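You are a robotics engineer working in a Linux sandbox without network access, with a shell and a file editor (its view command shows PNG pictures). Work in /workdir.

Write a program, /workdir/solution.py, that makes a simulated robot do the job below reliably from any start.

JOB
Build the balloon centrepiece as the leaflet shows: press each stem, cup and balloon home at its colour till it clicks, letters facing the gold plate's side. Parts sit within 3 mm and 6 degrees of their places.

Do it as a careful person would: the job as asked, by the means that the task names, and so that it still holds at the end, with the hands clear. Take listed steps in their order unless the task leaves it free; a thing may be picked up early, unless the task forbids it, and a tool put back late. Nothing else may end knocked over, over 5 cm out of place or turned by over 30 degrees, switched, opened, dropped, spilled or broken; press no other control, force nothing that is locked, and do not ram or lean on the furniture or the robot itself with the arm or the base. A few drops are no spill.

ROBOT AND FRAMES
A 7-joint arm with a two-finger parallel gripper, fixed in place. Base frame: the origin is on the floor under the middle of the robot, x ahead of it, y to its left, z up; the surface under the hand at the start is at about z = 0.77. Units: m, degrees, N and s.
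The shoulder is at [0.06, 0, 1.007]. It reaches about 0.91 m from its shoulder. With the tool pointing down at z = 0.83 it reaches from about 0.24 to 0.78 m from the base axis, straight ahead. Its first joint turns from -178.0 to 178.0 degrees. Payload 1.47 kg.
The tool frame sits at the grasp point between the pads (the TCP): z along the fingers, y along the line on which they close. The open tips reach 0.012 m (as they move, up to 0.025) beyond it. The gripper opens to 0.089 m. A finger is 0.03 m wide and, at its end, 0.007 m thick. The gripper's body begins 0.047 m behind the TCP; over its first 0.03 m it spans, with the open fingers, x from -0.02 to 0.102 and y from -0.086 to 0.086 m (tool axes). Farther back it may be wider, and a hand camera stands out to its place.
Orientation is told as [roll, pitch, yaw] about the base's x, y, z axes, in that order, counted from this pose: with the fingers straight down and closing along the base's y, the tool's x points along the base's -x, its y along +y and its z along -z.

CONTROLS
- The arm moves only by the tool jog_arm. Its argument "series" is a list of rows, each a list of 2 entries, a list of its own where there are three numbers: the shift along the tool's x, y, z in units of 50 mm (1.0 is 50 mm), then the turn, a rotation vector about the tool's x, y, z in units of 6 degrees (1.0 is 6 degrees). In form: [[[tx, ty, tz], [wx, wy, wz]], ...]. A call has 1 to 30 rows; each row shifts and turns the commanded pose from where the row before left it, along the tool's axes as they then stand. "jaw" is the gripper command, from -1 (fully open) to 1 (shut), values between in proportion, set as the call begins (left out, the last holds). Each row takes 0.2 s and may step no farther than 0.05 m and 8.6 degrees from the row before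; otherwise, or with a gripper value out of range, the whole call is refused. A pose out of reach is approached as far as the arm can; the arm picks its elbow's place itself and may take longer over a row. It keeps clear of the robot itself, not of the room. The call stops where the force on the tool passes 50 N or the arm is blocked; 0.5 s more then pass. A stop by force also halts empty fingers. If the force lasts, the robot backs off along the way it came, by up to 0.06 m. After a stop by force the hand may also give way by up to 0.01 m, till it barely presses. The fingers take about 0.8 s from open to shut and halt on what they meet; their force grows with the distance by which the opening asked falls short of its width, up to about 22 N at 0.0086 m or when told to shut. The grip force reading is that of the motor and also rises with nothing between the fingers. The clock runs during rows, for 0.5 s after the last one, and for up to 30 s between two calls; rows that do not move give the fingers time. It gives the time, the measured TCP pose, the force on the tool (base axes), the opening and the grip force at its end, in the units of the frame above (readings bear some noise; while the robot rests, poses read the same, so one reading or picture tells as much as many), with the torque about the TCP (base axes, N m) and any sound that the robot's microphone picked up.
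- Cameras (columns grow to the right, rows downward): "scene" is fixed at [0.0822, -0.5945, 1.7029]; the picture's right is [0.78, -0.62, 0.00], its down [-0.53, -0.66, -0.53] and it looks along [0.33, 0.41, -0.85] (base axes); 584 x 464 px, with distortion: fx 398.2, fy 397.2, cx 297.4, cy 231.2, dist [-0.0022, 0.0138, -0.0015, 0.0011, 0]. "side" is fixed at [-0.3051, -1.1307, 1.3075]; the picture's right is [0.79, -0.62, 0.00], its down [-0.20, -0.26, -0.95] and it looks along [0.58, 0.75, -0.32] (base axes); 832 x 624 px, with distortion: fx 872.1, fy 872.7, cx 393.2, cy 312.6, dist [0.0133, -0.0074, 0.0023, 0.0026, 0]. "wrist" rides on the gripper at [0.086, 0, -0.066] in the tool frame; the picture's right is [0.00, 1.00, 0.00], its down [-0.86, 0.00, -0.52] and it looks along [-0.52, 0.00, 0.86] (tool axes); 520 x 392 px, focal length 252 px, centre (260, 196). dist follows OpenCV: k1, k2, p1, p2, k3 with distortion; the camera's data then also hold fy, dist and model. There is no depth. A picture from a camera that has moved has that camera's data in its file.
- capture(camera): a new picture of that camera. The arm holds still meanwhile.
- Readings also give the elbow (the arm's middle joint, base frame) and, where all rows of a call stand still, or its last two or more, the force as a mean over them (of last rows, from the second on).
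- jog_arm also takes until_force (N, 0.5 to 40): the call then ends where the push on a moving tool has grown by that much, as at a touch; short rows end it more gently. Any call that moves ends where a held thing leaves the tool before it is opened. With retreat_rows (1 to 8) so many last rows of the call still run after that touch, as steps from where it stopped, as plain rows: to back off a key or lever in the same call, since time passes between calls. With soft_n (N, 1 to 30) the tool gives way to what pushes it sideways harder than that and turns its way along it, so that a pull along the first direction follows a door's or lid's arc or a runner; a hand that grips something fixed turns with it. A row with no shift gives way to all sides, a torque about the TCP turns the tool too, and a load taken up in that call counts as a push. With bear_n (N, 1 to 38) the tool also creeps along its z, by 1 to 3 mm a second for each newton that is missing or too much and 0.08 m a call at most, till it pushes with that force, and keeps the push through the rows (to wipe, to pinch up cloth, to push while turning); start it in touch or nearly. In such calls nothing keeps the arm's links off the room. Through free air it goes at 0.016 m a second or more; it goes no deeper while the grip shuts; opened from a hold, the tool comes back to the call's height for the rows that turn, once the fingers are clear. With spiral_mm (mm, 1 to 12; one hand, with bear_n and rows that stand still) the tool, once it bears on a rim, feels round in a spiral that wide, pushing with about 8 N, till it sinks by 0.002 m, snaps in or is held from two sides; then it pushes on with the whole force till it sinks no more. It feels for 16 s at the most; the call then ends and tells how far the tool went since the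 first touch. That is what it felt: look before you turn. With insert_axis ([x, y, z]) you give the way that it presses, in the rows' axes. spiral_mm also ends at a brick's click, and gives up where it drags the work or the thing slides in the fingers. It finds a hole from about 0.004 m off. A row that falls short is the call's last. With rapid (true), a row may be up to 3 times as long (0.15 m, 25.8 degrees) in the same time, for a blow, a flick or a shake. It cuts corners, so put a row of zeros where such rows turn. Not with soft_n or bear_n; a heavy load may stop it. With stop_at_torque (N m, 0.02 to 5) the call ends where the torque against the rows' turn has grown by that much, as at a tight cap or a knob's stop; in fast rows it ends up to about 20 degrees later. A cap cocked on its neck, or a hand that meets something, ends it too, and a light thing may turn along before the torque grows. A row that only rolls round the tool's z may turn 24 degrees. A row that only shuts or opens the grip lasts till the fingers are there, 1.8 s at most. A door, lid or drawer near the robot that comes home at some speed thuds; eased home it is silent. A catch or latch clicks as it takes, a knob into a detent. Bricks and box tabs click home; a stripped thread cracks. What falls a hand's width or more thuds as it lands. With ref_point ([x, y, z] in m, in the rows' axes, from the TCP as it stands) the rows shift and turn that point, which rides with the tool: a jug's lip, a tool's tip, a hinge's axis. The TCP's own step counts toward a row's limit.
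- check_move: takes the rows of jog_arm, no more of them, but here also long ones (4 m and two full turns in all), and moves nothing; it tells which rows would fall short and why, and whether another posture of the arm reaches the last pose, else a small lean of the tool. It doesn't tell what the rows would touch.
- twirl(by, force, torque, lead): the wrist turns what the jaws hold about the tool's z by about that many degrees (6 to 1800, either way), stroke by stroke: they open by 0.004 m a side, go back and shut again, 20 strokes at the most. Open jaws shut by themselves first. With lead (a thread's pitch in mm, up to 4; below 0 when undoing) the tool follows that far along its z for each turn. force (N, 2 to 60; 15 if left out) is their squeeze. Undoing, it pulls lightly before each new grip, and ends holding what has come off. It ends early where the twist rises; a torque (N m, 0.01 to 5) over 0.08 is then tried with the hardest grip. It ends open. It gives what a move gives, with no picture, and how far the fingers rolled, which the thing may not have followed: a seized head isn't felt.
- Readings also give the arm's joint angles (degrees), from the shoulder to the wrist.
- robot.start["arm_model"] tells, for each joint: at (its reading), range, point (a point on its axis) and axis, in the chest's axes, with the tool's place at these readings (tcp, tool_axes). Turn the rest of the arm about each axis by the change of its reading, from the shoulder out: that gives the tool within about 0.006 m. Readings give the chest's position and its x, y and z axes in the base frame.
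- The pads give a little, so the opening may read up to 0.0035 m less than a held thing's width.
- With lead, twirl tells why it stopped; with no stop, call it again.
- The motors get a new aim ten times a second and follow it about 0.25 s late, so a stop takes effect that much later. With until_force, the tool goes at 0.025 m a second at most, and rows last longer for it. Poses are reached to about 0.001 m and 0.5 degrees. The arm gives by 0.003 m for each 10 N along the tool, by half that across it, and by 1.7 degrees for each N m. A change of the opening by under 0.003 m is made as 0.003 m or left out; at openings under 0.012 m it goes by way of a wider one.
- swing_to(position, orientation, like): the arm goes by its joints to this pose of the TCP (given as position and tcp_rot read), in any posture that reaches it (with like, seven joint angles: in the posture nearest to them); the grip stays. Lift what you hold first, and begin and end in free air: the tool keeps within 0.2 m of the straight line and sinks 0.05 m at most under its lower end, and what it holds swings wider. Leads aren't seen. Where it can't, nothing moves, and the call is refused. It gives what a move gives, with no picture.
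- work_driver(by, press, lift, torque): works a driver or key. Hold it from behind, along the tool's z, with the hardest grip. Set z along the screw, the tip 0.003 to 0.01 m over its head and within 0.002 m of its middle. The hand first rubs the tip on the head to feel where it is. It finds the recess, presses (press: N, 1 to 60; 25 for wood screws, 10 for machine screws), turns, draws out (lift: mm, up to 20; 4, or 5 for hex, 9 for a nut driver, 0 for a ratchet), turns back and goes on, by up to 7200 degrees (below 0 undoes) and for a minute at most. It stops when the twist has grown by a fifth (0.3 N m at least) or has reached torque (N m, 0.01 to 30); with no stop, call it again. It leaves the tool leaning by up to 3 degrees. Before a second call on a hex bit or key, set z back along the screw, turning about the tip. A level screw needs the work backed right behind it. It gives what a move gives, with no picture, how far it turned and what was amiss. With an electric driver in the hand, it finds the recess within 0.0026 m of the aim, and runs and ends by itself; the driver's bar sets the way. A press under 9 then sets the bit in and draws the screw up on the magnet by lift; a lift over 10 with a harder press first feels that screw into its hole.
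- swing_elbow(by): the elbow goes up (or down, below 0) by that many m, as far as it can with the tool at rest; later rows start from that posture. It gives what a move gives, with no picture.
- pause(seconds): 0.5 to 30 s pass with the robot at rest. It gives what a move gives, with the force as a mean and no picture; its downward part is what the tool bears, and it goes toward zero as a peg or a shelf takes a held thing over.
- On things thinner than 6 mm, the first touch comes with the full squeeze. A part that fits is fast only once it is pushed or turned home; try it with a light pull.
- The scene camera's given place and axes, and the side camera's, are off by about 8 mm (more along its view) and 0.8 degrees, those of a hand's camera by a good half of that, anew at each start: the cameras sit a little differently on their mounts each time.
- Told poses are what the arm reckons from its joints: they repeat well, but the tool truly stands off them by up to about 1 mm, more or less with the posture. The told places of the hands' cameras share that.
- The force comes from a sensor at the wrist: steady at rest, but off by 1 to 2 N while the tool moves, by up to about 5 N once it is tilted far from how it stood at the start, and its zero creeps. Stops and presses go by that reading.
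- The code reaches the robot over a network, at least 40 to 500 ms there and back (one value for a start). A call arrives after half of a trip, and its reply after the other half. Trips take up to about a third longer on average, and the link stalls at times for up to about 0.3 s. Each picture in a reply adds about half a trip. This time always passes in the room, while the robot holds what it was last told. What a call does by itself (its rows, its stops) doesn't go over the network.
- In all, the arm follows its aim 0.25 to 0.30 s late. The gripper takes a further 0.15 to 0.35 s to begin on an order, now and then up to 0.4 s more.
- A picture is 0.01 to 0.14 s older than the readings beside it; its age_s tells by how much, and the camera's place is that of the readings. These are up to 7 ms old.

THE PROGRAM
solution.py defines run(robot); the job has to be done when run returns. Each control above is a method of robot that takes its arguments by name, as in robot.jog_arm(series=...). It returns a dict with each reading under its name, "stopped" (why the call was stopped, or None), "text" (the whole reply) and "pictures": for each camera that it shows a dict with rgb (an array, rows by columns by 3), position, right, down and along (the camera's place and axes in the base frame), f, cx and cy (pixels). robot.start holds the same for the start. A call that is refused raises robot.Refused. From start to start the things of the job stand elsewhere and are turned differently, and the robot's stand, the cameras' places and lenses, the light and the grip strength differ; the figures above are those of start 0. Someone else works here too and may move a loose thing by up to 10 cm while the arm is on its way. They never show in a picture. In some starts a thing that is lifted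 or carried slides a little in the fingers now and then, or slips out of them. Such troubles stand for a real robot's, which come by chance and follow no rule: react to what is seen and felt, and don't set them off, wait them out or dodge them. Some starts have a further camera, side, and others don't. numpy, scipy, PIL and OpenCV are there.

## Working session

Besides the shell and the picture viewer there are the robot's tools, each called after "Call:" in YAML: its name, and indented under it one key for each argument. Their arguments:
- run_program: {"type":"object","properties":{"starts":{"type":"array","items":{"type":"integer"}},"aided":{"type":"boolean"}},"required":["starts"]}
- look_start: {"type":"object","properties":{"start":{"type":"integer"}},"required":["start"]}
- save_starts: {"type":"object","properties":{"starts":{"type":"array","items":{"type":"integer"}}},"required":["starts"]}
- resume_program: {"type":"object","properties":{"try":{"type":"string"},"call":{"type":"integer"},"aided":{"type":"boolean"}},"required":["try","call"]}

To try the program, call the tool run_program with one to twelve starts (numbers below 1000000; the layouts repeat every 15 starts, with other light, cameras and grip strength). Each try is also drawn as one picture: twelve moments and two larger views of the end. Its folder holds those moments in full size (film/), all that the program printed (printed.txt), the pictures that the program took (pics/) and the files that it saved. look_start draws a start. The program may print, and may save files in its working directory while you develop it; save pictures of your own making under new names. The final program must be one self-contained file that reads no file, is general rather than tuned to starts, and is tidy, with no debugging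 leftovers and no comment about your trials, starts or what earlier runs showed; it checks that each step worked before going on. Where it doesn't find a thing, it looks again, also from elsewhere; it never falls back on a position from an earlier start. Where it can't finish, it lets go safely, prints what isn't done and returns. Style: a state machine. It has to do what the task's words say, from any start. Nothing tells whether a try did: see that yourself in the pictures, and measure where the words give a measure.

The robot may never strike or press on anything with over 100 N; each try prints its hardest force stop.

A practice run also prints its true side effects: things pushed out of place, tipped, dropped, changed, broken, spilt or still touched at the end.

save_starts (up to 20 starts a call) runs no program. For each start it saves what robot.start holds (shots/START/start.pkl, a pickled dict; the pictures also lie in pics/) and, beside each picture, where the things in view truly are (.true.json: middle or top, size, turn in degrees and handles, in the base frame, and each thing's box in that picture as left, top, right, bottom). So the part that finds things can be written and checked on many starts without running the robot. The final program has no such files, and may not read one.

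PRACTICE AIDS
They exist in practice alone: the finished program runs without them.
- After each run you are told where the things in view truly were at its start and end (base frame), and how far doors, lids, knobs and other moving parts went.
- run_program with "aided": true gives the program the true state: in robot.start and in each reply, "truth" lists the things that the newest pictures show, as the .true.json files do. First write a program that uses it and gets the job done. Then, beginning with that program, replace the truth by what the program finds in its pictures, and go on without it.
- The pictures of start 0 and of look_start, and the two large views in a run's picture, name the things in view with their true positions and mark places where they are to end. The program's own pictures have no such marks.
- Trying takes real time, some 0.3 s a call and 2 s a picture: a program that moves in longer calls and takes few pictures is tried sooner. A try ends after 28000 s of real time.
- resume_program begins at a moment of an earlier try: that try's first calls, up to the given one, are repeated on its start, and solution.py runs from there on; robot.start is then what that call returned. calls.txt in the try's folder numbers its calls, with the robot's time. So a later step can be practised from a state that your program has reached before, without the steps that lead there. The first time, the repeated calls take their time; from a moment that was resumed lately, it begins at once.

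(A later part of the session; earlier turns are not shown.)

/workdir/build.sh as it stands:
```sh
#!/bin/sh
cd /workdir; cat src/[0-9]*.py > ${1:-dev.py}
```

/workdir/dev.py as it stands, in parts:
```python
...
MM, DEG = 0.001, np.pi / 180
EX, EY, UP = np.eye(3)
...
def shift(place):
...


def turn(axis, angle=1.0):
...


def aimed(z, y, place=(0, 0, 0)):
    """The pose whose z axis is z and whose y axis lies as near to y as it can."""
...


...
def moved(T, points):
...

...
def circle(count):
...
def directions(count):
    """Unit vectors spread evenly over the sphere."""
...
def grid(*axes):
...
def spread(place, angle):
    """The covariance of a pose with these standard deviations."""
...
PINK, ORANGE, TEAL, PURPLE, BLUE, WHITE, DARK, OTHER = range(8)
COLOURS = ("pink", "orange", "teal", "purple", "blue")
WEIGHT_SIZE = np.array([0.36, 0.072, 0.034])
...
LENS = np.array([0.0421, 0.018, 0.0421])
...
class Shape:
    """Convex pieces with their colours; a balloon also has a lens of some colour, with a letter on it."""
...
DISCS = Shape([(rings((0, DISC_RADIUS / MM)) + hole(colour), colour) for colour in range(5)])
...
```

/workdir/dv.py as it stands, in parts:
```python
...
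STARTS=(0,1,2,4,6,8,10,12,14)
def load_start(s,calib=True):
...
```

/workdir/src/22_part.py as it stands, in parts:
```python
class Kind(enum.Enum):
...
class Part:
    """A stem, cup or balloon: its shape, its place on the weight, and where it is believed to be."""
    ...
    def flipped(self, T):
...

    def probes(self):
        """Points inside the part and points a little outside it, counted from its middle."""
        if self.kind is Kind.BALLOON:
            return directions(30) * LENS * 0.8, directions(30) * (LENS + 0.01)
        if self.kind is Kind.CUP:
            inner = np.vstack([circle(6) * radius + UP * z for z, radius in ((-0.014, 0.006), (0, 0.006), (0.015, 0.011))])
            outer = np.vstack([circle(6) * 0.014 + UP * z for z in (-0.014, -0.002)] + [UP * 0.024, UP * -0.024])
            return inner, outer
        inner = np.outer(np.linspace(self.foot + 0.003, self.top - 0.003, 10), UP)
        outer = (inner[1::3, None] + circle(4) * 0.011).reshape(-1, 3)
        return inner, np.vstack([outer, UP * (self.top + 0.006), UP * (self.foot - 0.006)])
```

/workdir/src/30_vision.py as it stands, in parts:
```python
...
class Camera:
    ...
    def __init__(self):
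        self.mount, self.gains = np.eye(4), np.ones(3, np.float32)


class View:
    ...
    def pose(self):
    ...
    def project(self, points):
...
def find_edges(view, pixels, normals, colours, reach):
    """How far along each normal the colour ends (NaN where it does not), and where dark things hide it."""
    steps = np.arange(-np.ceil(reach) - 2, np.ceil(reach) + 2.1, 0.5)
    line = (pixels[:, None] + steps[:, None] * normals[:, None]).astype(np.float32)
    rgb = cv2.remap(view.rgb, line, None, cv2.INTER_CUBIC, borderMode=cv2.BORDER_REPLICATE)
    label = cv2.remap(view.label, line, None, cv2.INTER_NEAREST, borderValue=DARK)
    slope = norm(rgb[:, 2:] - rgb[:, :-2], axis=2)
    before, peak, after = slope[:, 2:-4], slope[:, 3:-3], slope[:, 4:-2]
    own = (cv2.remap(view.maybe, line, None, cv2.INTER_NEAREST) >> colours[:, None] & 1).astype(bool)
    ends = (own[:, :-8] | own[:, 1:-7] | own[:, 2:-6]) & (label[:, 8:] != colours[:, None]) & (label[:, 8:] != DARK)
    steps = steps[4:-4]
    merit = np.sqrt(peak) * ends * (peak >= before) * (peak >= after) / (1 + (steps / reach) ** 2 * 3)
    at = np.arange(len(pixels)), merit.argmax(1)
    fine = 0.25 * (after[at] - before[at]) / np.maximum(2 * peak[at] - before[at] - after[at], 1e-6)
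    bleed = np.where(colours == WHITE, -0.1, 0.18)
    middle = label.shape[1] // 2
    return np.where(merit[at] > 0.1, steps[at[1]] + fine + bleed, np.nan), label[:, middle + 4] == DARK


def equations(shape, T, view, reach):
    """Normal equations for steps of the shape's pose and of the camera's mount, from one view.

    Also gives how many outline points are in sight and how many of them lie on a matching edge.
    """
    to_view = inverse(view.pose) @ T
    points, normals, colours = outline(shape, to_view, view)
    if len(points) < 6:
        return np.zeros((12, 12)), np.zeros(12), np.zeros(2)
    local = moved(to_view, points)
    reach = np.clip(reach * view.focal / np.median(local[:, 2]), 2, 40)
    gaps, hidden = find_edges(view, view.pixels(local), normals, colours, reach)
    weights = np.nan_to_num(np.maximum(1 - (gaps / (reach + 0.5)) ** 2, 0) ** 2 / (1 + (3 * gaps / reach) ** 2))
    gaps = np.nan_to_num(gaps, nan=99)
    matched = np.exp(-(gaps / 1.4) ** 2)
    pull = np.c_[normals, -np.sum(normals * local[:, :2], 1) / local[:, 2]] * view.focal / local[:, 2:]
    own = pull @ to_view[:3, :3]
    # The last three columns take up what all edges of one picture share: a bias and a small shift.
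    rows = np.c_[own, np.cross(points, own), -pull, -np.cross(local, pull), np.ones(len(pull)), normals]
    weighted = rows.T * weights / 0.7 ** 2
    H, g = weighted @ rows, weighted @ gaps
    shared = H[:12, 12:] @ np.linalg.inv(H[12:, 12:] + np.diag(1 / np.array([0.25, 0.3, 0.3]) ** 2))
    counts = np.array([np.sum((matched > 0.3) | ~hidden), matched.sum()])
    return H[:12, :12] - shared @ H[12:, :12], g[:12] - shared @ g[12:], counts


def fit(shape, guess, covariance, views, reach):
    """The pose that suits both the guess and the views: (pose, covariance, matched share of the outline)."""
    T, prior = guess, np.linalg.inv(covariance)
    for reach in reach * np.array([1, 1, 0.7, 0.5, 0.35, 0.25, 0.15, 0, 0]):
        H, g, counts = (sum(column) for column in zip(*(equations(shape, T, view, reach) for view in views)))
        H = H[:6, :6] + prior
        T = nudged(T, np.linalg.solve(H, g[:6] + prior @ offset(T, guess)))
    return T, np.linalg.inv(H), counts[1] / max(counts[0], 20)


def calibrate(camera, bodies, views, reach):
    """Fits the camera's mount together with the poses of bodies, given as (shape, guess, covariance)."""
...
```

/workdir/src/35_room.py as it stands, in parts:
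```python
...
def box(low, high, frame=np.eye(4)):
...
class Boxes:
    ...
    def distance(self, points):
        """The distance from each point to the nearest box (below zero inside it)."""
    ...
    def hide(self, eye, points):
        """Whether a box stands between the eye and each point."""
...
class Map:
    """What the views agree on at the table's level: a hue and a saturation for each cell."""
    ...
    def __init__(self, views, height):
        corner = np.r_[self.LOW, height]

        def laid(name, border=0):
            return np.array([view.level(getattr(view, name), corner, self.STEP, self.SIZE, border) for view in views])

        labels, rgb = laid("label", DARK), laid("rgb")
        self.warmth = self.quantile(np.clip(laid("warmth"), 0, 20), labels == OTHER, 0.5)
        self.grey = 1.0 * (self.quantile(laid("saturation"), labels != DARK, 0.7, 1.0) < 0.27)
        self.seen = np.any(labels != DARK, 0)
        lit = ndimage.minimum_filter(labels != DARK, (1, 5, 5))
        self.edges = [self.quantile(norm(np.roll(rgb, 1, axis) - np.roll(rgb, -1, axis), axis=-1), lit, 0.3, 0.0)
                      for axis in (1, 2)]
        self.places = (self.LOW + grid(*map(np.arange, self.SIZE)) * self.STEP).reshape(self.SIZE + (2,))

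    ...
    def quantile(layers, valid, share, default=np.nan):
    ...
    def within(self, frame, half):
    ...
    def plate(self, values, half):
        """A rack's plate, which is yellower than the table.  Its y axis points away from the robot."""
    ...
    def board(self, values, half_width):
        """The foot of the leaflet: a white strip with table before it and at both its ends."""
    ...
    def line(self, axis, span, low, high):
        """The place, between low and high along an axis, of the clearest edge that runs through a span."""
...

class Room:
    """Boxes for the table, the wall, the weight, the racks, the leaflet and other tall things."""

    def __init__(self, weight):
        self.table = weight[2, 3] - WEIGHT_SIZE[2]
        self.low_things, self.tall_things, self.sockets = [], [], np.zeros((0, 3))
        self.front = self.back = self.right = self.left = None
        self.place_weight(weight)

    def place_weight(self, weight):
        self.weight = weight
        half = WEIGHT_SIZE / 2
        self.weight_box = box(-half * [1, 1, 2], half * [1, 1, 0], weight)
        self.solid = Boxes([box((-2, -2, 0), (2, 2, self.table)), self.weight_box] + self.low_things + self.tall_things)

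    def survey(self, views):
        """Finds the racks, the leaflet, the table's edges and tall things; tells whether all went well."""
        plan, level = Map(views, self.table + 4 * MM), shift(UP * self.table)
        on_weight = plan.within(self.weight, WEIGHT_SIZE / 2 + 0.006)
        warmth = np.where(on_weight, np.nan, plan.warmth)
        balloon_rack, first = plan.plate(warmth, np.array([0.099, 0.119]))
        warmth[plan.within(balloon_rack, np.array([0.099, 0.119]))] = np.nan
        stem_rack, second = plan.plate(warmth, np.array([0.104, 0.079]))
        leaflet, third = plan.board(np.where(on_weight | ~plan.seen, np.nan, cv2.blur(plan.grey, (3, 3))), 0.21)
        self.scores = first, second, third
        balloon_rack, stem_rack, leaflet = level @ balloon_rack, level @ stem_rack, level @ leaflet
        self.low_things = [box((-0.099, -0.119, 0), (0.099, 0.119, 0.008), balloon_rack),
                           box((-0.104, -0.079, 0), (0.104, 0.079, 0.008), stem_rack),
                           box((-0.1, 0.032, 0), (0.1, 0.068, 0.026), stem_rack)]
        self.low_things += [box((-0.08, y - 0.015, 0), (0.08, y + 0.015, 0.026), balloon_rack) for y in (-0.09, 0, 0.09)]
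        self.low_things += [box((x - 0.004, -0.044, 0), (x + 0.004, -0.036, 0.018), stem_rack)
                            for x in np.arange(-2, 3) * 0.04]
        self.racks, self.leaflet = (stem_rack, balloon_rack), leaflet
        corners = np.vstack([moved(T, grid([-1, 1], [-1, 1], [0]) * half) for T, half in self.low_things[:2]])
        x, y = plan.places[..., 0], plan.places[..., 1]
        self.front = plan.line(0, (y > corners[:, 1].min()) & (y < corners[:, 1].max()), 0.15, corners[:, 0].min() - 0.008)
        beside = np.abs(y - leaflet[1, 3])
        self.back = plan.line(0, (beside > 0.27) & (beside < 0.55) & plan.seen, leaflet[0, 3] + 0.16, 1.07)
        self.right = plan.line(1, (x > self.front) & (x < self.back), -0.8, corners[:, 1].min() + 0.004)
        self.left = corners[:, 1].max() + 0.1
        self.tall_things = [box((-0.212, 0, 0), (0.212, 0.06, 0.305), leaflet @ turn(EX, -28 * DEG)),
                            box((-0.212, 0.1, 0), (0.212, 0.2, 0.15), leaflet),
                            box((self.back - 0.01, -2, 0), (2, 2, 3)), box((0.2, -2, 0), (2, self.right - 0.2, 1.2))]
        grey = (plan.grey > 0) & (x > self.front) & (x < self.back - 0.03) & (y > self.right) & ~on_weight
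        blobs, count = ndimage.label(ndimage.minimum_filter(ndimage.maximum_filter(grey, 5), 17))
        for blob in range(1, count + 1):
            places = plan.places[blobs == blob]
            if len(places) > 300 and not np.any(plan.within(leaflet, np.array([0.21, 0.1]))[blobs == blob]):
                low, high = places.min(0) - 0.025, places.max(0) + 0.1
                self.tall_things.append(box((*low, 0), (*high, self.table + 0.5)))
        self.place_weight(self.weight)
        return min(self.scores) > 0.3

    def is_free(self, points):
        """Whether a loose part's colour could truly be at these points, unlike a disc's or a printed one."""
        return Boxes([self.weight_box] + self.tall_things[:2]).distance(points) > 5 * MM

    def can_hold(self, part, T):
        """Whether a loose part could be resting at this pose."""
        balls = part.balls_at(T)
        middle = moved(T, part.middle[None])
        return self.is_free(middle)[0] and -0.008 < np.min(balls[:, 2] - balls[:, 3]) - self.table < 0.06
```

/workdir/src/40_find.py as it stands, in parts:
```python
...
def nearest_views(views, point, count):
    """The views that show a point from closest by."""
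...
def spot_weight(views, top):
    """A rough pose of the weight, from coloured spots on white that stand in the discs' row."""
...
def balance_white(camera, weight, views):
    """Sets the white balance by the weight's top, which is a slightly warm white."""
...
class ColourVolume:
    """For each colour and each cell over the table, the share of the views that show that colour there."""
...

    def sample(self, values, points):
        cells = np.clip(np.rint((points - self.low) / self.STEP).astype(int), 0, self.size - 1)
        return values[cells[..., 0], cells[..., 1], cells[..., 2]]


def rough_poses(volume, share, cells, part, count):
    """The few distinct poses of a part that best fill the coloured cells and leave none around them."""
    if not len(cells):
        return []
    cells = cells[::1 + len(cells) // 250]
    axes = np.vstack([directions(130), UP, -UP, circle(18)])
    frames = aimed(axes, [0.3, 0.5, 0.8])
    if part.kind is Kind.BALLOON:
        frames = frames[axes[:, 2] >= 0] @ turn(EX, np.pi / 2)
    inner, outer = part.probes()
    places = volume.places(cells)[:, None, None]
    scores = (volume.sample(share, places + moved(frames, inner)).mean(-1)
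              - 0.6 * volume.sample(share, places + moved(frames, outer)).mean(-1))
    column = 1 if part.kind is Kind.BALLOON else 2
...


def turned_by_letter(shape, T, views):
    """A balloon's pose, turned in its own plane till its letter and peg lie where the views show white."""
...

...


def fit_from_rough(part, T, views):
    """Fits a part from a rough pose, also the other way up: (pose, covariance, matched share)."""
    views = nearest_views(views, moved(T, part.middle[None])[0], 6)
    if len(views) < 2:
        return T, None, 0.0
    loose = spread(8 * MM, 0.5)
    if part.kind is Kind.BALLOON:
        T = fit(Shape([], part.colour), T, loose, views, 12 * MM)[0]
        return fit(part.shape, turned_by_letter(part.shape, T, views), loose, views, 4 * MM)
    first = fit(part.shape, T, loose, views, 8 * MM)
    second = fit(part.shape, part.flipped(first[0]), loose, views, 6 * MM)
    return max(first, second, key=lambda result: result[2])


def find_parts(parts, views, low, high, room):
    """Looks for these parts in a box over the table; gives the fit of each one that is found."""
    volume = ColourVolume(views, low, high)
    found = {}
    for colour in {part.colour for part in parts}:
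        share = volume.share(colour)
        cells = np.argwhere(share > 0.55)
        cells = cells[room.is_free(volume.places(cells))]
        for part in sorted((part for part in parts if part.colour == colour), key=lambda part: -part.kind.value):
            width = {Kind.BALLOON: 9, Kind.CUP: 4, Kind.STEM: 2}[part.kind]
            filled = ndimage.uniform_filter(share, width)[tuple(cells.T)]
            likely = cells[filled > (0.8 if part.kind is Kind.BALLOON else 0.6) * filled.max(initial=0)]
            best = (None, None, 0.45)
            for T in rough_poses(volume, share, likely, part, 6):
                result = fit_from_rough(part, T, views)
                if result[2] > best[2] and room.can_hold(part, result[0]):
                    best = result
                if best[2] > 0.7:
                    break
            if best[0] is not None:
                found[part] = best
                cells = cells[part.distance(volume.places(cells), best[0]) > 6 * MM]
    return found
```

View /workdir/tmp/a.png

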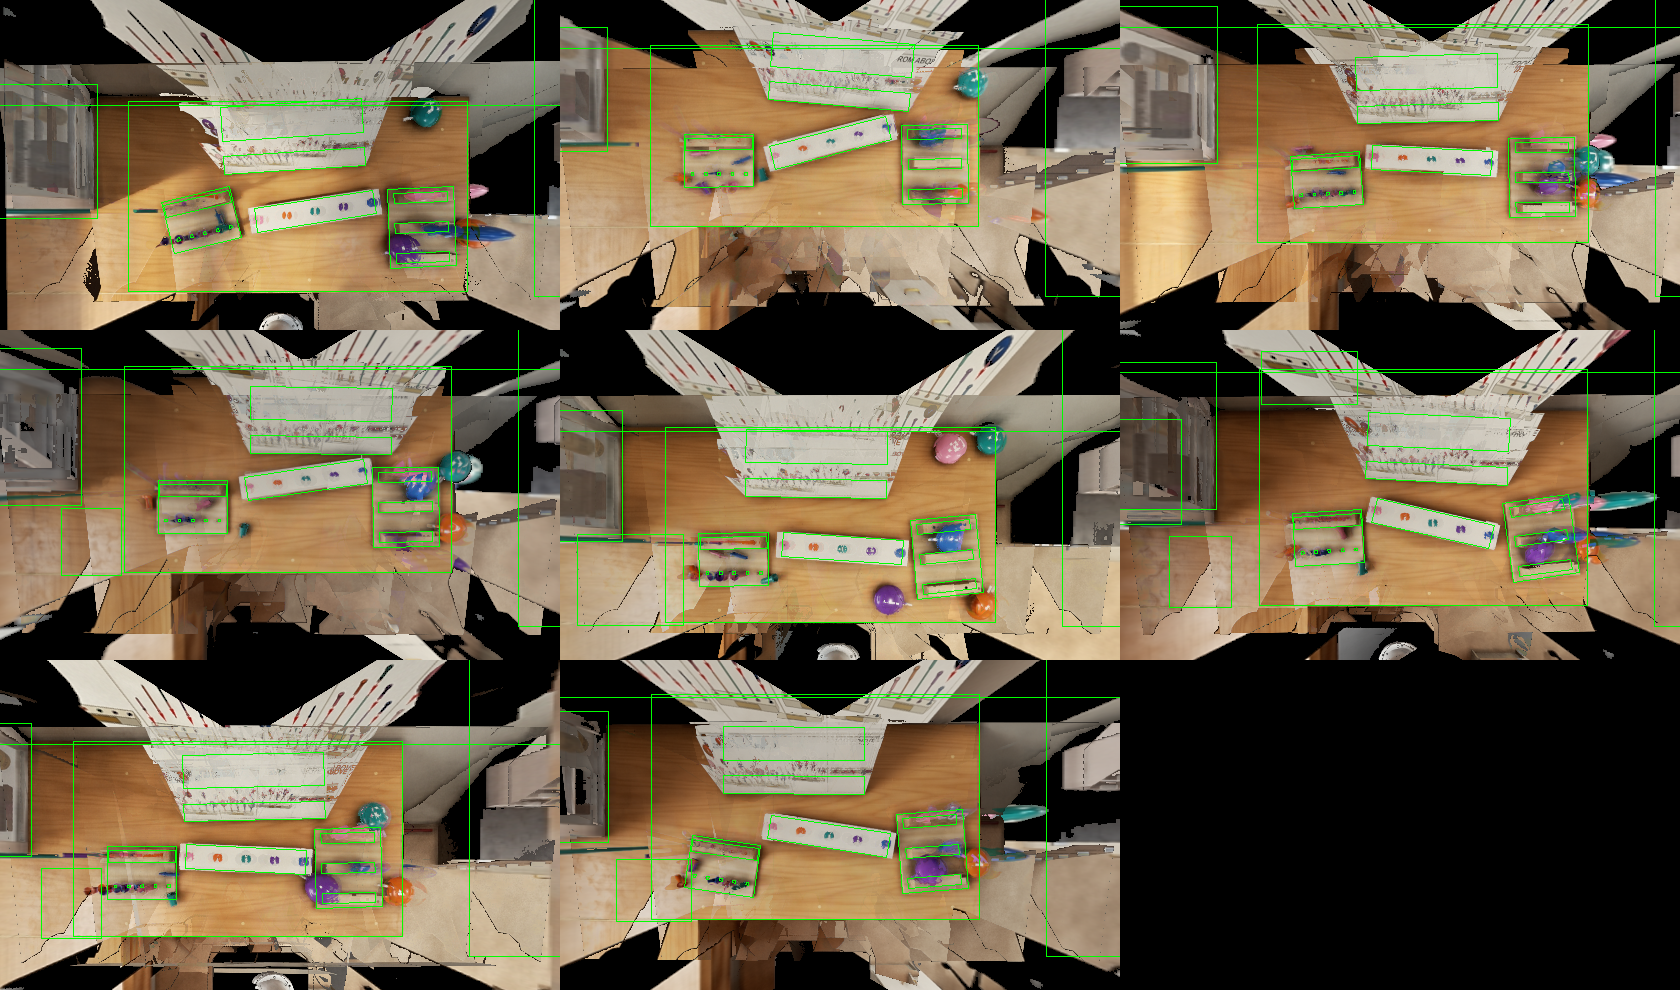

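```bash
cd /workdir; python3 - <<'E'
s=open('/workdir/src/35_room.py').read()
a=s.index('class Room:'); b=s.index('    def is_free(self, points):')
s=s[:a]+'''class Room:
    """Boxes for the table, the wall, the weight, the racks, the leaflet and other tall things."""

    def __init__(self, weight):
        self.table = weight[2, 3] - WEIGHT_SIZE[2]
        self.low_things, self.tall_things, self.racks = [], [], []
        self.front = self.back = self.right = self.left = None
        self.place_weight(weight)

    def place_weight(self, weight):
        self.weight = weight
        half = WEIGHT_SIZE / 2
        self.weight_box = box(-half * [1, 1, 2], half * [1, 1, 0], weight)
        self.solid = Boxes([box((-2, -2, 0), (2, 2, self.table)), self.weight_box] + self.low_things + self.tall_things)
        self.screens = Boxes([self.weight_box] + self.low_things[:6] + self.tall_things[:1])

    def find_racks(self, plan):
        """Finds the two racks, with their rails and pegs; tells whether both were seen clearly."""
        level = shift(UP * self.table)
        warmth = np.where(plan.within(self.weight, WEIGHT_SIZE / 2 + 0.006), np.nan, plan.warmth)
        balloon_rack, first = plan.plate(warmth, np.array([0.099, 0.119]))
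        warmth[plan.within(balloon_rack, np.array([0.099, 0.119]))] = np.nan
        stem_rack, second = plan.plate(warmth, np.array([0.104, 0.079]))
        self.racks = stem_rack, balloon_rack = level @ stem_rack, level @ balloon_rack
        self.low_things = [box((-0.099, -0.119, 0), (0.099, 0.119, 0.008), balloon_rack),
                           box((-0.104, -0.079, 0), (0.104, 0.079, 0.008), stem_rack),
                           box((-0.1, 0.032, 0), (0.1, 0.068, 0.026), stem_rack)]
        self.low_things += [box((-0.08, y - 0.015, 0), (0.08, y + 0.015, 0.026), balloon_rack) for y in (-0.09, 0, 0.09)]
        self.low_things += [box((x - 0.004, -0.044, 0), (x + 0.004, -0.036, 0.018), stem_rack)
                            for x in np.arange(-2, 3) * 0.04]
        self.place_weight(self.weight)
        self.scores = [first, second]
        return min(first, second) > 0.3

    def find_bounds(self, plan):
        """Finds the leaflet, the table's edges and tall things; tells whether the leaflet was seen clearly."""
        unknown = plan.within(self.weight, WEIGHT_SIZE / 2 + 0.01) | ~plan.seen
        leaflet, score = plan.board(np.where(unknown, np.nan, cv2.blur(1.0 * (plan.saturation < 0.3), (3, 3))), 0.21)
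        self.leaflet = leaflet = shift(UP * self.table) @ leaflet
        corners = np.vstack([moved(T, grid([-1, 1], [-1, 1], [0]) * half) for T, half in self.low_things[:2]])
        (near, right, _), (_, left, _) = corners.min(0), corners.max(0)
        x, y = plan.places[..., 0], plan.places[..., 1]
        self.front = plan.line(0, (y > right) & (y < left), 0.15, near - 0.008)
        wood = plan.seen & (plan.saturation > 0.45) & (plan.warmth < 9) & (y > right) & (y < left + 0.1)
        self.back = max(x[wood.sum(1) > 30, 0].max(initial=0), leaflet[0, 3] + 0.17)
        self.right = plan.line(1, (x > self.front) & (x < self.back), -0.8, right + 0.004)
        self.left = left + 0.1
        self.tall_things = [box((-0.212, 0, 0), (0.212, 0.05, 0.305), leaflet @ turn(EX, -28 * DEG)),
                            box((-0.212, 0.1, 0), (0.212, 0.2, 0.15), leaflet),
                            box((self.back - 0.005, -2, 0), (2, 2, 3)), box((0.2, -2, 0), (2, self.right - 0.2, 1.2))]
        grey = ~unknown & (plan.saturation < 0.25) & (x > self.front) & (x < self.back - 0.03) & (y > self.right)
        blobs, count = ndimage.label(ndimage.minimum_filter(ndimage.maximum_filter(grey, 5), 17))
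        for blob in range(1, count + 1):
            places = plan.places[blobs == blob]
            # Glare looks grey too, but it does not reach the back of the table, where the tall things stand.
            if len(places) > 300 and places[:, 0].max() > leaflet[0, 3] + 0.05 and not np.any(
                    plan.within(leaflet, np.array([0.21, 0.2]))[blobs == blob]):
                low, high = places.min(0) - 0.02, places.max(0) + 0.1
                self.tall_things.append(box((*low, 0), (*high, self.table + 0.5)))
        self.place_weight(self.weight)
        self.scores.append(score)
        return score > 0.5

'''+s[b:]
s=s.replace('''        self.grey = 1.0 * (self.quantile(laid("saturation"), labels != DARK, 0.7, 1.0) < 0.27)
''','''        self.saturation = self.quantile(laid("saturation"), labels != DARK, 0.7, 1.0)
''')
open('/workdir/src/35_room.py','w').write(s)

s=open('/workdir/src/30_vision.py').read()
s=s.replace('''        self.mount, self.gains = np.eye(4), np.ones(3, np.float32)
''','''        self.mount, self.gains = np.eye(4), np.ones(3, np.float32)
        self.room = None
''')
s=s.replace('''    return np.where(merit[at] > 0.1, steps[at[1]] + fine + bleed, np.nan), label[:, middle + 4] == DARK
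''','''    inner, outer = label[:, middle - 4], label[:, middle + 4]
    covered = (inner < WHITE) & (inner != colours) & (colours != WHITE) & ~own[:, middle - 4]
    return np.where(merit[at] > 0.1, steps[at[1]] + fine + bleed, np.nan), covered | (outer == DARK)
''').replace("and where dark things hide it","and where other things hide it")
s=s.replace('''    if len(points) < 6:
        return np.zeros((12, 12)), np.zeros(12), np.zeros(2)
''','''    in_frame = len(points)
    if view.camera.room and in_frame:
        shown = ~view.camera.room.screens.hide(view.pose[:3, 3], moved(T, points))
        points, normals, colours = points[shown], normals[shown], colours[shown]
    if len(points) < 6:
        return np.zeros((12, 12)), np.zeros(12), np.array([in_frame, 0, 0])
''')
s=s.replace("counts = np.array([np.sum((matched","counts = np.array([in_frame, np.sum((matched")
s=s.replace("    Also gives how many outline points are in sight and how many of them lie on a matching edge.","    Also counts the outline points that are in the frame, in sight, and on a matching edge.")
s=s.replace('''def fit(shape, guess, covariance, views, reach):''','''def fit(shape, guess, covariance, views, reach, rounds=(1, 1, 0.7, 0.5, 0.35, 0.25, 0.15, 0, 0)):''').replace("    for reach in reach * np.array([1, 1, 0.7, 0.5, 0.35, 0.25, 0.15, 0, 0]):\n        H, g, counts","    for reach in reach * np.array(rounds):\n        H, g, counts")
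s=s.replace("counts[1] / max(counts[0], 20)","counts[2] / max(counts[1], counts[0] * 0.45, 20)")
open('/workdir/src/30_vision.py','w').write(s)

s=open('/workdir/src/40_find.py').read()
a=s.index('def rough_poses('); b=s.index('def turned_by_letter')
s=s[:a]+'''def rough_poses(part, places, views, count):
    """The few distinct poses, with the middle at one of these places, whose extent best fits the colour."""
    axes = np.vstack([UP, directions(120), circle(24 if part.kind is not Kind.STEM else 60)])
    frames = aimed(axes, [0.3, 0.5, 0.8])
    if part.kind is Kind.BALLOON:
        frames = frames[axes[:, 2] >= 0] @ turn(EX, np.pi / 2)
        corners, margin = directions(200) * LENS, 4 * MM
    else:
        corners, margin = np.vstack([piece[::2] for piece, _ in part.shape.pieces]) - part.middle, 2.5 * MM
    corners = moved(frames, corners)
    spine = moved(frames, np.outer(np.linspace(-0.4, 0.4, 5) * np.ptp(corners[0] @ frames[0, :3, 2]), UP))
    scores = np.zeros((len(places), len(frames)))
    for view in views:
        outward = circle(12) @ aimed(places.mean(0) - view.pose[:3, 3], [0.3, 0.5, 0.8])[:3, :3].T
        extremes = np.take_along_axis(corners, (corners @ outward.T).argmax(1)[..., None], 1)
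        probes = np.concatenate([extremes - outward * margin, extremes + outward * margin, spine], 1)
        own = np.where(view.label == part.colour, 1, np.where((view.label < WHITE) | (view.label == DARK), 0.3, 0))
        pixels = view.project(places[:, None] + probes.reshape(-1, 3)).astype(np.float32)
        seen = cv2.remap(cv2.blur(own.astype(np.float32), (3, 3)), pixels, None, cv2.INTER_LINEAR, borderValue=0.3)
        scores += seen.reshape(scores.shape + (-1,)) @ np.r_[np.full(12, 1 / 12), np.full(12, -1 / 12), np.full(5, 0.15)]
    column = 1 if part.kind is Kind.BALLOON else 2
    chosen = []
    while len(chosen) < count and np.isfinite(scores.max()):
        place, frame = np.unravel_index(scores.argmax(), scores.shape)
        chosen.append(shift(places[place]) @ frames[frame] @ shift(-part.middle))
        alike = frames[:, :3, column] @ frames[frame, :3, column]
        alike = alike if part.kind is Kind.CUP else np.abs(alike)
        scores[np.ix_(norm(places - places[place], axis=1) < 0.012, alike > 0.85)] = -np.inf
    return chosen


'''+s[b:]
a=s.index('def fit_from_rough(')
s=s[:a]+'''def fit_from_rough(part, T, views):
    """Fits a part from a rough pose, also the other way up: (pose, covariance, matched share)."""
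    loose, quick = spread(8 * MM, 0.5), (1, 1, 0.6, 0.3, 0)
    if part.kind is Kind.BALLOON:
        T = fit(Shape([], part.colour), T, loose, views, 10 * MM, quick)[0]
        return fit(part.shape, turned_by_letter(part.shape, T, views), loose, views, 4 * MM)
    first = fit(part.shape, T, loose, views, 7 * MM)
    second = fit(part.shape, part.flipped(first[0]), loose, views, 6 * MM)
    return max(first, second, key=lambda result: result[2])


def clumps(volume, share, cells, part):
    """Groups of places where the part's middle may be, the likeliest group first."""
    width = {Kind.BALLOON: 9, Kind.CUP: 4, Kind.STEM: 2}[part.kind]
    filled = ndimage.uniform_filter(share, width)[tuple(cells.T)]
    places, radius = volume.places(cells), max(0.024, part.top * 0.9)
    for _ in range(4):
        if filled.max(initial=0) < 0.35:
            return
        near = norm(places - places[filled.argmax()], axis=1) < radius
        group = places[near & (filled > 0.55 * filled.max())]
        yield group[np.random.default_rng(0).permutation(len(group))[:160]]
        filled = np.where(near, 0, filled)


def find_parts(parts, views, low, high, room, known=()):
    """Looks for these parts in a box over the table; gives the fit of each one that is found."""
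    volume = ColourVolume(views, low, high)
    found = {}
    for colour in {part.colour for part in parts}:
        share = volume.share(colour)
        cells = np.argwhere(share > 0.5)
        cells = cells[room.is_free(volume.places(cells))]
        taken = [(part, part.pose) for part in known if part.colour == colour]
        for part in sorted((part for part in parts if part.colour == colour), key=lambda part: -part.kind.value):
            for other, T in taken:
                cells = cells[other.distance(volume.places(cells), T) > 6 * MM]
            best = (None, None, 0.55)
            for places in clumps(volume, share, cells, part):
                near = nearest_views(views, places.mean(0), 6)
                for rank, T in enumerate(rough_poses(part, places, near, 5) if len(near) > 1 else []):
                    result = fit_from_rough(part, T, near)
                    if result[2] > best[2] and room.can_hold(part, result[0]):
                        best = result
                    if best[2] > 0.9 - 0.04 * rank or result[2] < 0.3:
                        break
                if best[2] > 0.75:
                    break
            if best[0] is not None:
                found[part] = best
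                taken.append((part, best[0]))
    return found

'''
a=s.index('    def sample(self'); b=s.index('def rough_poses(')
s=s[:a].rstrip()+'\n\n\n'+s[b:]
open('/workdir/src/40_find.py','w').write(s)
s=open('/workdir/src/22_part.py').read()
s=s[:s.index('    def probes(self)')].rstrip()+'\n\n'
open('/workdir/src/22_part.py','w').write(s)
E
./build.sh; cat > tmp/t9.py <<'E'
import sys; sys.path.insert(0,'/workdir')
from dv import *
NM={Kind.STEM:'balloon stem',Kind.CUP:'balloon cup',Kind.BALLOON:'foil balloon'}; OFF={Kind.STEM:0,Kind.CUP:.018,Kind.BALLOON:.012}
def check(part,P,T):
    t=T.get(f'{COLOURS[part.colour]} {NM[part.kind]}')
    if t is None: return None
    return norm(P[:3,3]-P[:3,2]*OFF[part.kind]-t['centre'])*1e3, np.arccos(P[2,2])/DEG-t['tilt']
def setup(s):
    cam,vs,T,_=load_start(s,False)
    W0=spot_weight([v for v in vs if v.name[0]=='h'],0.804)
    cv=[v for v in vs if v.name[0] in 'hw']
    W,=calibrate(cam,[(DISCS,W0,spread([.02,.02,.002],[.001,.001,.05]))],cv,0.014); balance_white(cam,W,vs)
    room=Room(W); room.find_racks(Map(vs,room.table+.004)); room.find_bounds(Map(vs[:4],room.table+.002)); cam.room=room
    return cam,vs,T,room
if __name__=='__main__':
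  which=sys.argv[1]
  for s in STARTS[1:]:
    cam,vs,T,room=setup(s)
    parts=[Part(k,c) for k in Kind for c in range(5)]; t1=time.time()
    f=find_parts(parts,[v for v in vs if v.name[0] in which],np.array([.15,-.75,.772]),np.array([1.0,.7,.93]),room)
    print(s,np.array([room.front,room.back,room.right]),len(room.tall_things),'%.1fs'%(time.time()-t1),' '.join(p.kind.name[0]+str(p.colour)+':'+('--' if p not in f else '%.2f/%.1f/%.0f'%(f[p][2],*check(p,f[p][0],T))) for p in parts))
E
python3 tmp/t9.py hwsb > tmp/o1 & python3 tmp/t9.py hw > tmp/o2; wait; cat tmp/o1 tmp/o2
```

```text
1 [ 0.21  0.79 -0.57] 5 12.2s S0:0.90/0.6/1 S1:0.95/0.5/0 S2:-- S3:-- S4:0.91/0.6/0 C0:0.83/1.7/3 C1:-- C2:0.79/1.1/2 C3:-- C4:0.78/1.9/2 B0:0.84/2.4/10 B1:0.82/2.0/2 B2:0.89/1.7/-0 B3:0.87/0.9/-1 B4:0.80/1.7/3
2 [ 0.41  0.94 -0.43] 5 10.8s S0:0.81/1.2/4 S1:0.93/1.1/0 S2:0.90/1.2/0 S3:0.95/1.2/0 S4:0.96/0.9/0 C0:0.89/1.4/3 C1:0.90/1.2/1 C2:0.87/1.0/1 C3:0.89/1.1/-1 C4:0.81/0.8/0 B0:0.83/0.7/0 B1:0.58/6.1/26 B2:0.88/0.9/1 B3:0.82/0.8/2 B4:0.82/1.2/0
4 [ 0.36  0.9  -0.57] 5 11.2s S0:0.82/2.2/0 S1:0.92/0.5/0 S2:0.90/1.5/0 S3:0.97/1.3/0 S4:0.91/0.9/0 C0:0.88/0.6/0 C1:0.91/0.8/0 C2:0.81/0.3/0 C3:0.89/0.9/0 C4:0.81/1.4/1 B0:0.85/2.0/1 B1:0.86/2.3/1 B2:0.89/1.5/-0 B3:0.80/0.7/2 B4:0.85/1.8/0
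6 [ 0.36  0.89 -0.53] 5 16.4s S0:0.83/1.0/1 S1:0.90/0.8/0 S2:0.81/0.5/0 S3:0.85/1.4/0 S4:-- C0:0.84/0.7/1 C1:0.86/0.6/3 C2:0.69/0.7/1 C3:0.74/1.6/1 C4:-- B0:0.78/1.4/1 B1:0.85/0.7/2 B2:0.78/1.2/3 B3:0.73/1.8/0 B4:0.84/0.6/-0
8 [ 0.21  0.8  -0.48] 5 20.0s S0:-- S1:0.96/0.9/0 S2:0.91/0.8/0 S3:-- S4:-- C0:-- C1:-- C2:0.91/1.0/-1 C3:0.84/1.4/0 C4:-- B0:-- B1:-- B2:0.90/1.4/1 B3:-- B4:0.85/2.2/-1
10 [ 0.26  0.84 -0.58] 6 13.6s S0:0.88/0.7/1 S1:0.92/0.9/0 S2:0.90/1.4/0 S3:-- S4:0.91/0.8/1 C0:0.89/0.9/-0 C1:-- C2:0.86/0.8/0 C3:0.81/1.6/1 C4:0.80/1.5/1 B0:0.85/1.1/2 B1:0.85/1.4/-0 B2:0.79/1.6/2 B3:0.60/1.8/9 B4:0.84/1.6/1
12 [ 0.26  0.84 -0.38] 5 12.7s S0:0.87/1.0/1 S1:0.93/0.7/0 S2:0.92/1.1/0 S3:-- S4:0.97/0.8/0 C0:0.90/0.7/0 C1:0.79/1.5/1 C2:0.89/1.2/0 C3:-- C4:0.80/1.3/1 B0:0.84/0.9/1 B1:0.84/1.6/2 B2:0.89/1.4/2 B3:0.87/0.9/-0 B4:0.89/1.7/2
14 [ 0.31  0.89 -0.43] 5 13.7s S0:-- S1:0.92/0.8/0 S2:0.87/1.0/0 S3:-- S4:0.93/0.9/1 C0:0.81/2.4/1 C1:-- C2:0.77/1.5/2 C3:-- C4:0.73/2.0/0 B0:0.84/1.7/1 B1:0.87/1.7/1 B2:0.82/1.8/1 B3:0.87/1.3/-0 B4:0.86/2.6/0
1 [ 0.21  0.79 -0.57] 5 11.2s S0:0.93/0.5/2 S1:0.95/0.6/0 S2:-- S3:-- S4:0.89/0.7/0 C0:-- C1:0.58/820.5/68 C2:0.84/1.1/2 C3:-- C4:0.61/493.8/176 B0:0.83/22.9/161 B1:-- B2:0.90/3.1/-0 B3:0.79/3.4/2 B4:0.82/15.3/80
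2 [ 0.41  0.94 -0.43] 5 9.4s S0:-- S1:0.95/1.1/0 S2:-- S3:0.95/1.6/0 S4:0.97/1.4/-0 C0:0.88/2.1/4 C1:0.93/1.7/-2 C2:0.88/1.5/2 C3:0.92/1.2/0 C4:0.84/1.6/1 B0:0.84/1.5/-1 B1:0.65/25.0/150 B2:0.87/1.6/2 B3:0.78/1.4/3 B4:0.81/1.0/-1
4 [ 0.36  0.9  -0.57] 5 9.6s S0:-- S1:0.92/0.5/0 S2:-- S3:0.91/1.1/0 S4:0.92/0.8/1 C0:0.78/1.7/8 C1:0.88/0.6/0 C2:0.83/0.4/0 C3:0.78/0.7/2 C4:0.86/1.5/1 B0:0.85/2.9/4 B1:0.85/2.4/1 B2:0.83/2.1/0 B3:0.77/1.5/3 B4:0.86/2.8/1
6 [ 0.36  0.89 -0.53] 5 14.4s S0:-- S1:0.87/1.6/0 S2:-- S3:0.82/4.2/0 S4:-- C0:0.64/1.3/16 C1:-- C2:-- C3:0.60/1.9/1 C4:-- B0:0.78/2.9/5 B1:0.84/1.3/1 B2:0.68/1.6/3 B3:0.71/0.7/2 B4:0.75/1.4/-0
8 [ 0.21  0.8  -0.48] 5 15.0s S0:-- S1:0.89/6.7/2 S2:0.90/0.9/0 S3:-- S4:0.96/1.0/-1 C0:-- C1:0.93/1.9/-0 C2:0.92/1.1/-0 C3:-- C4:-- B0:0.94/2.0/-0 B1:0.82/0.8/1 B2:0.92/2.2/1 B3:-- B4:0.83/1.3/1
10 [ 0.26  0.84 -0.58] 6 10.4s S0:-- S1:0.91/1.1/0 S2:0.85/1.0/0 S3:-- S4:0.87/1.0/0 C0:0.89/0.9/2 C1:0.92/0.9/1 C2:0.84/1.1/1 C3:-- C4:0.83/1.2/1 B0:0.81/3.5/21 B1:0.88/0.9/2 B2:0.79/2.4/3 B3:0.88/1.1/0 B4:0.84/0.6/1
12 [ 0.26  0.84 -0.38] 5 14.4s S0:-- S1:0.95/0.9/0 S2:-- S3:-- S4:0.96/1.0/-0 C0:0.88/1.7/3 C1:-- C2:0.85/2.0/0 C3:-- C4:0.81/2.5/8 B0:0.77/6.8/35 B1:0.81/0.9/1 B2:0.88/0.7/1 B3:0.86/1.4/-0 B4:0.86/23.5/161
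14 [ 0.31  0.89 -0.43] 5 13.5s S0:-- S1:0.90/0.6/1 S2:0.92/4.1/0 S3:-- S4:-- C0:-- C1:0.91/2.6/0 C2:0.79/1.9/3 C3:-- C4:0.68/3.3/5 B0:0.82/2.0/5 B1:0.87/2.2/2 B2:0.82/2.4/2 B3:0.89/1.2/0 B4:0.86/1.3/0
```

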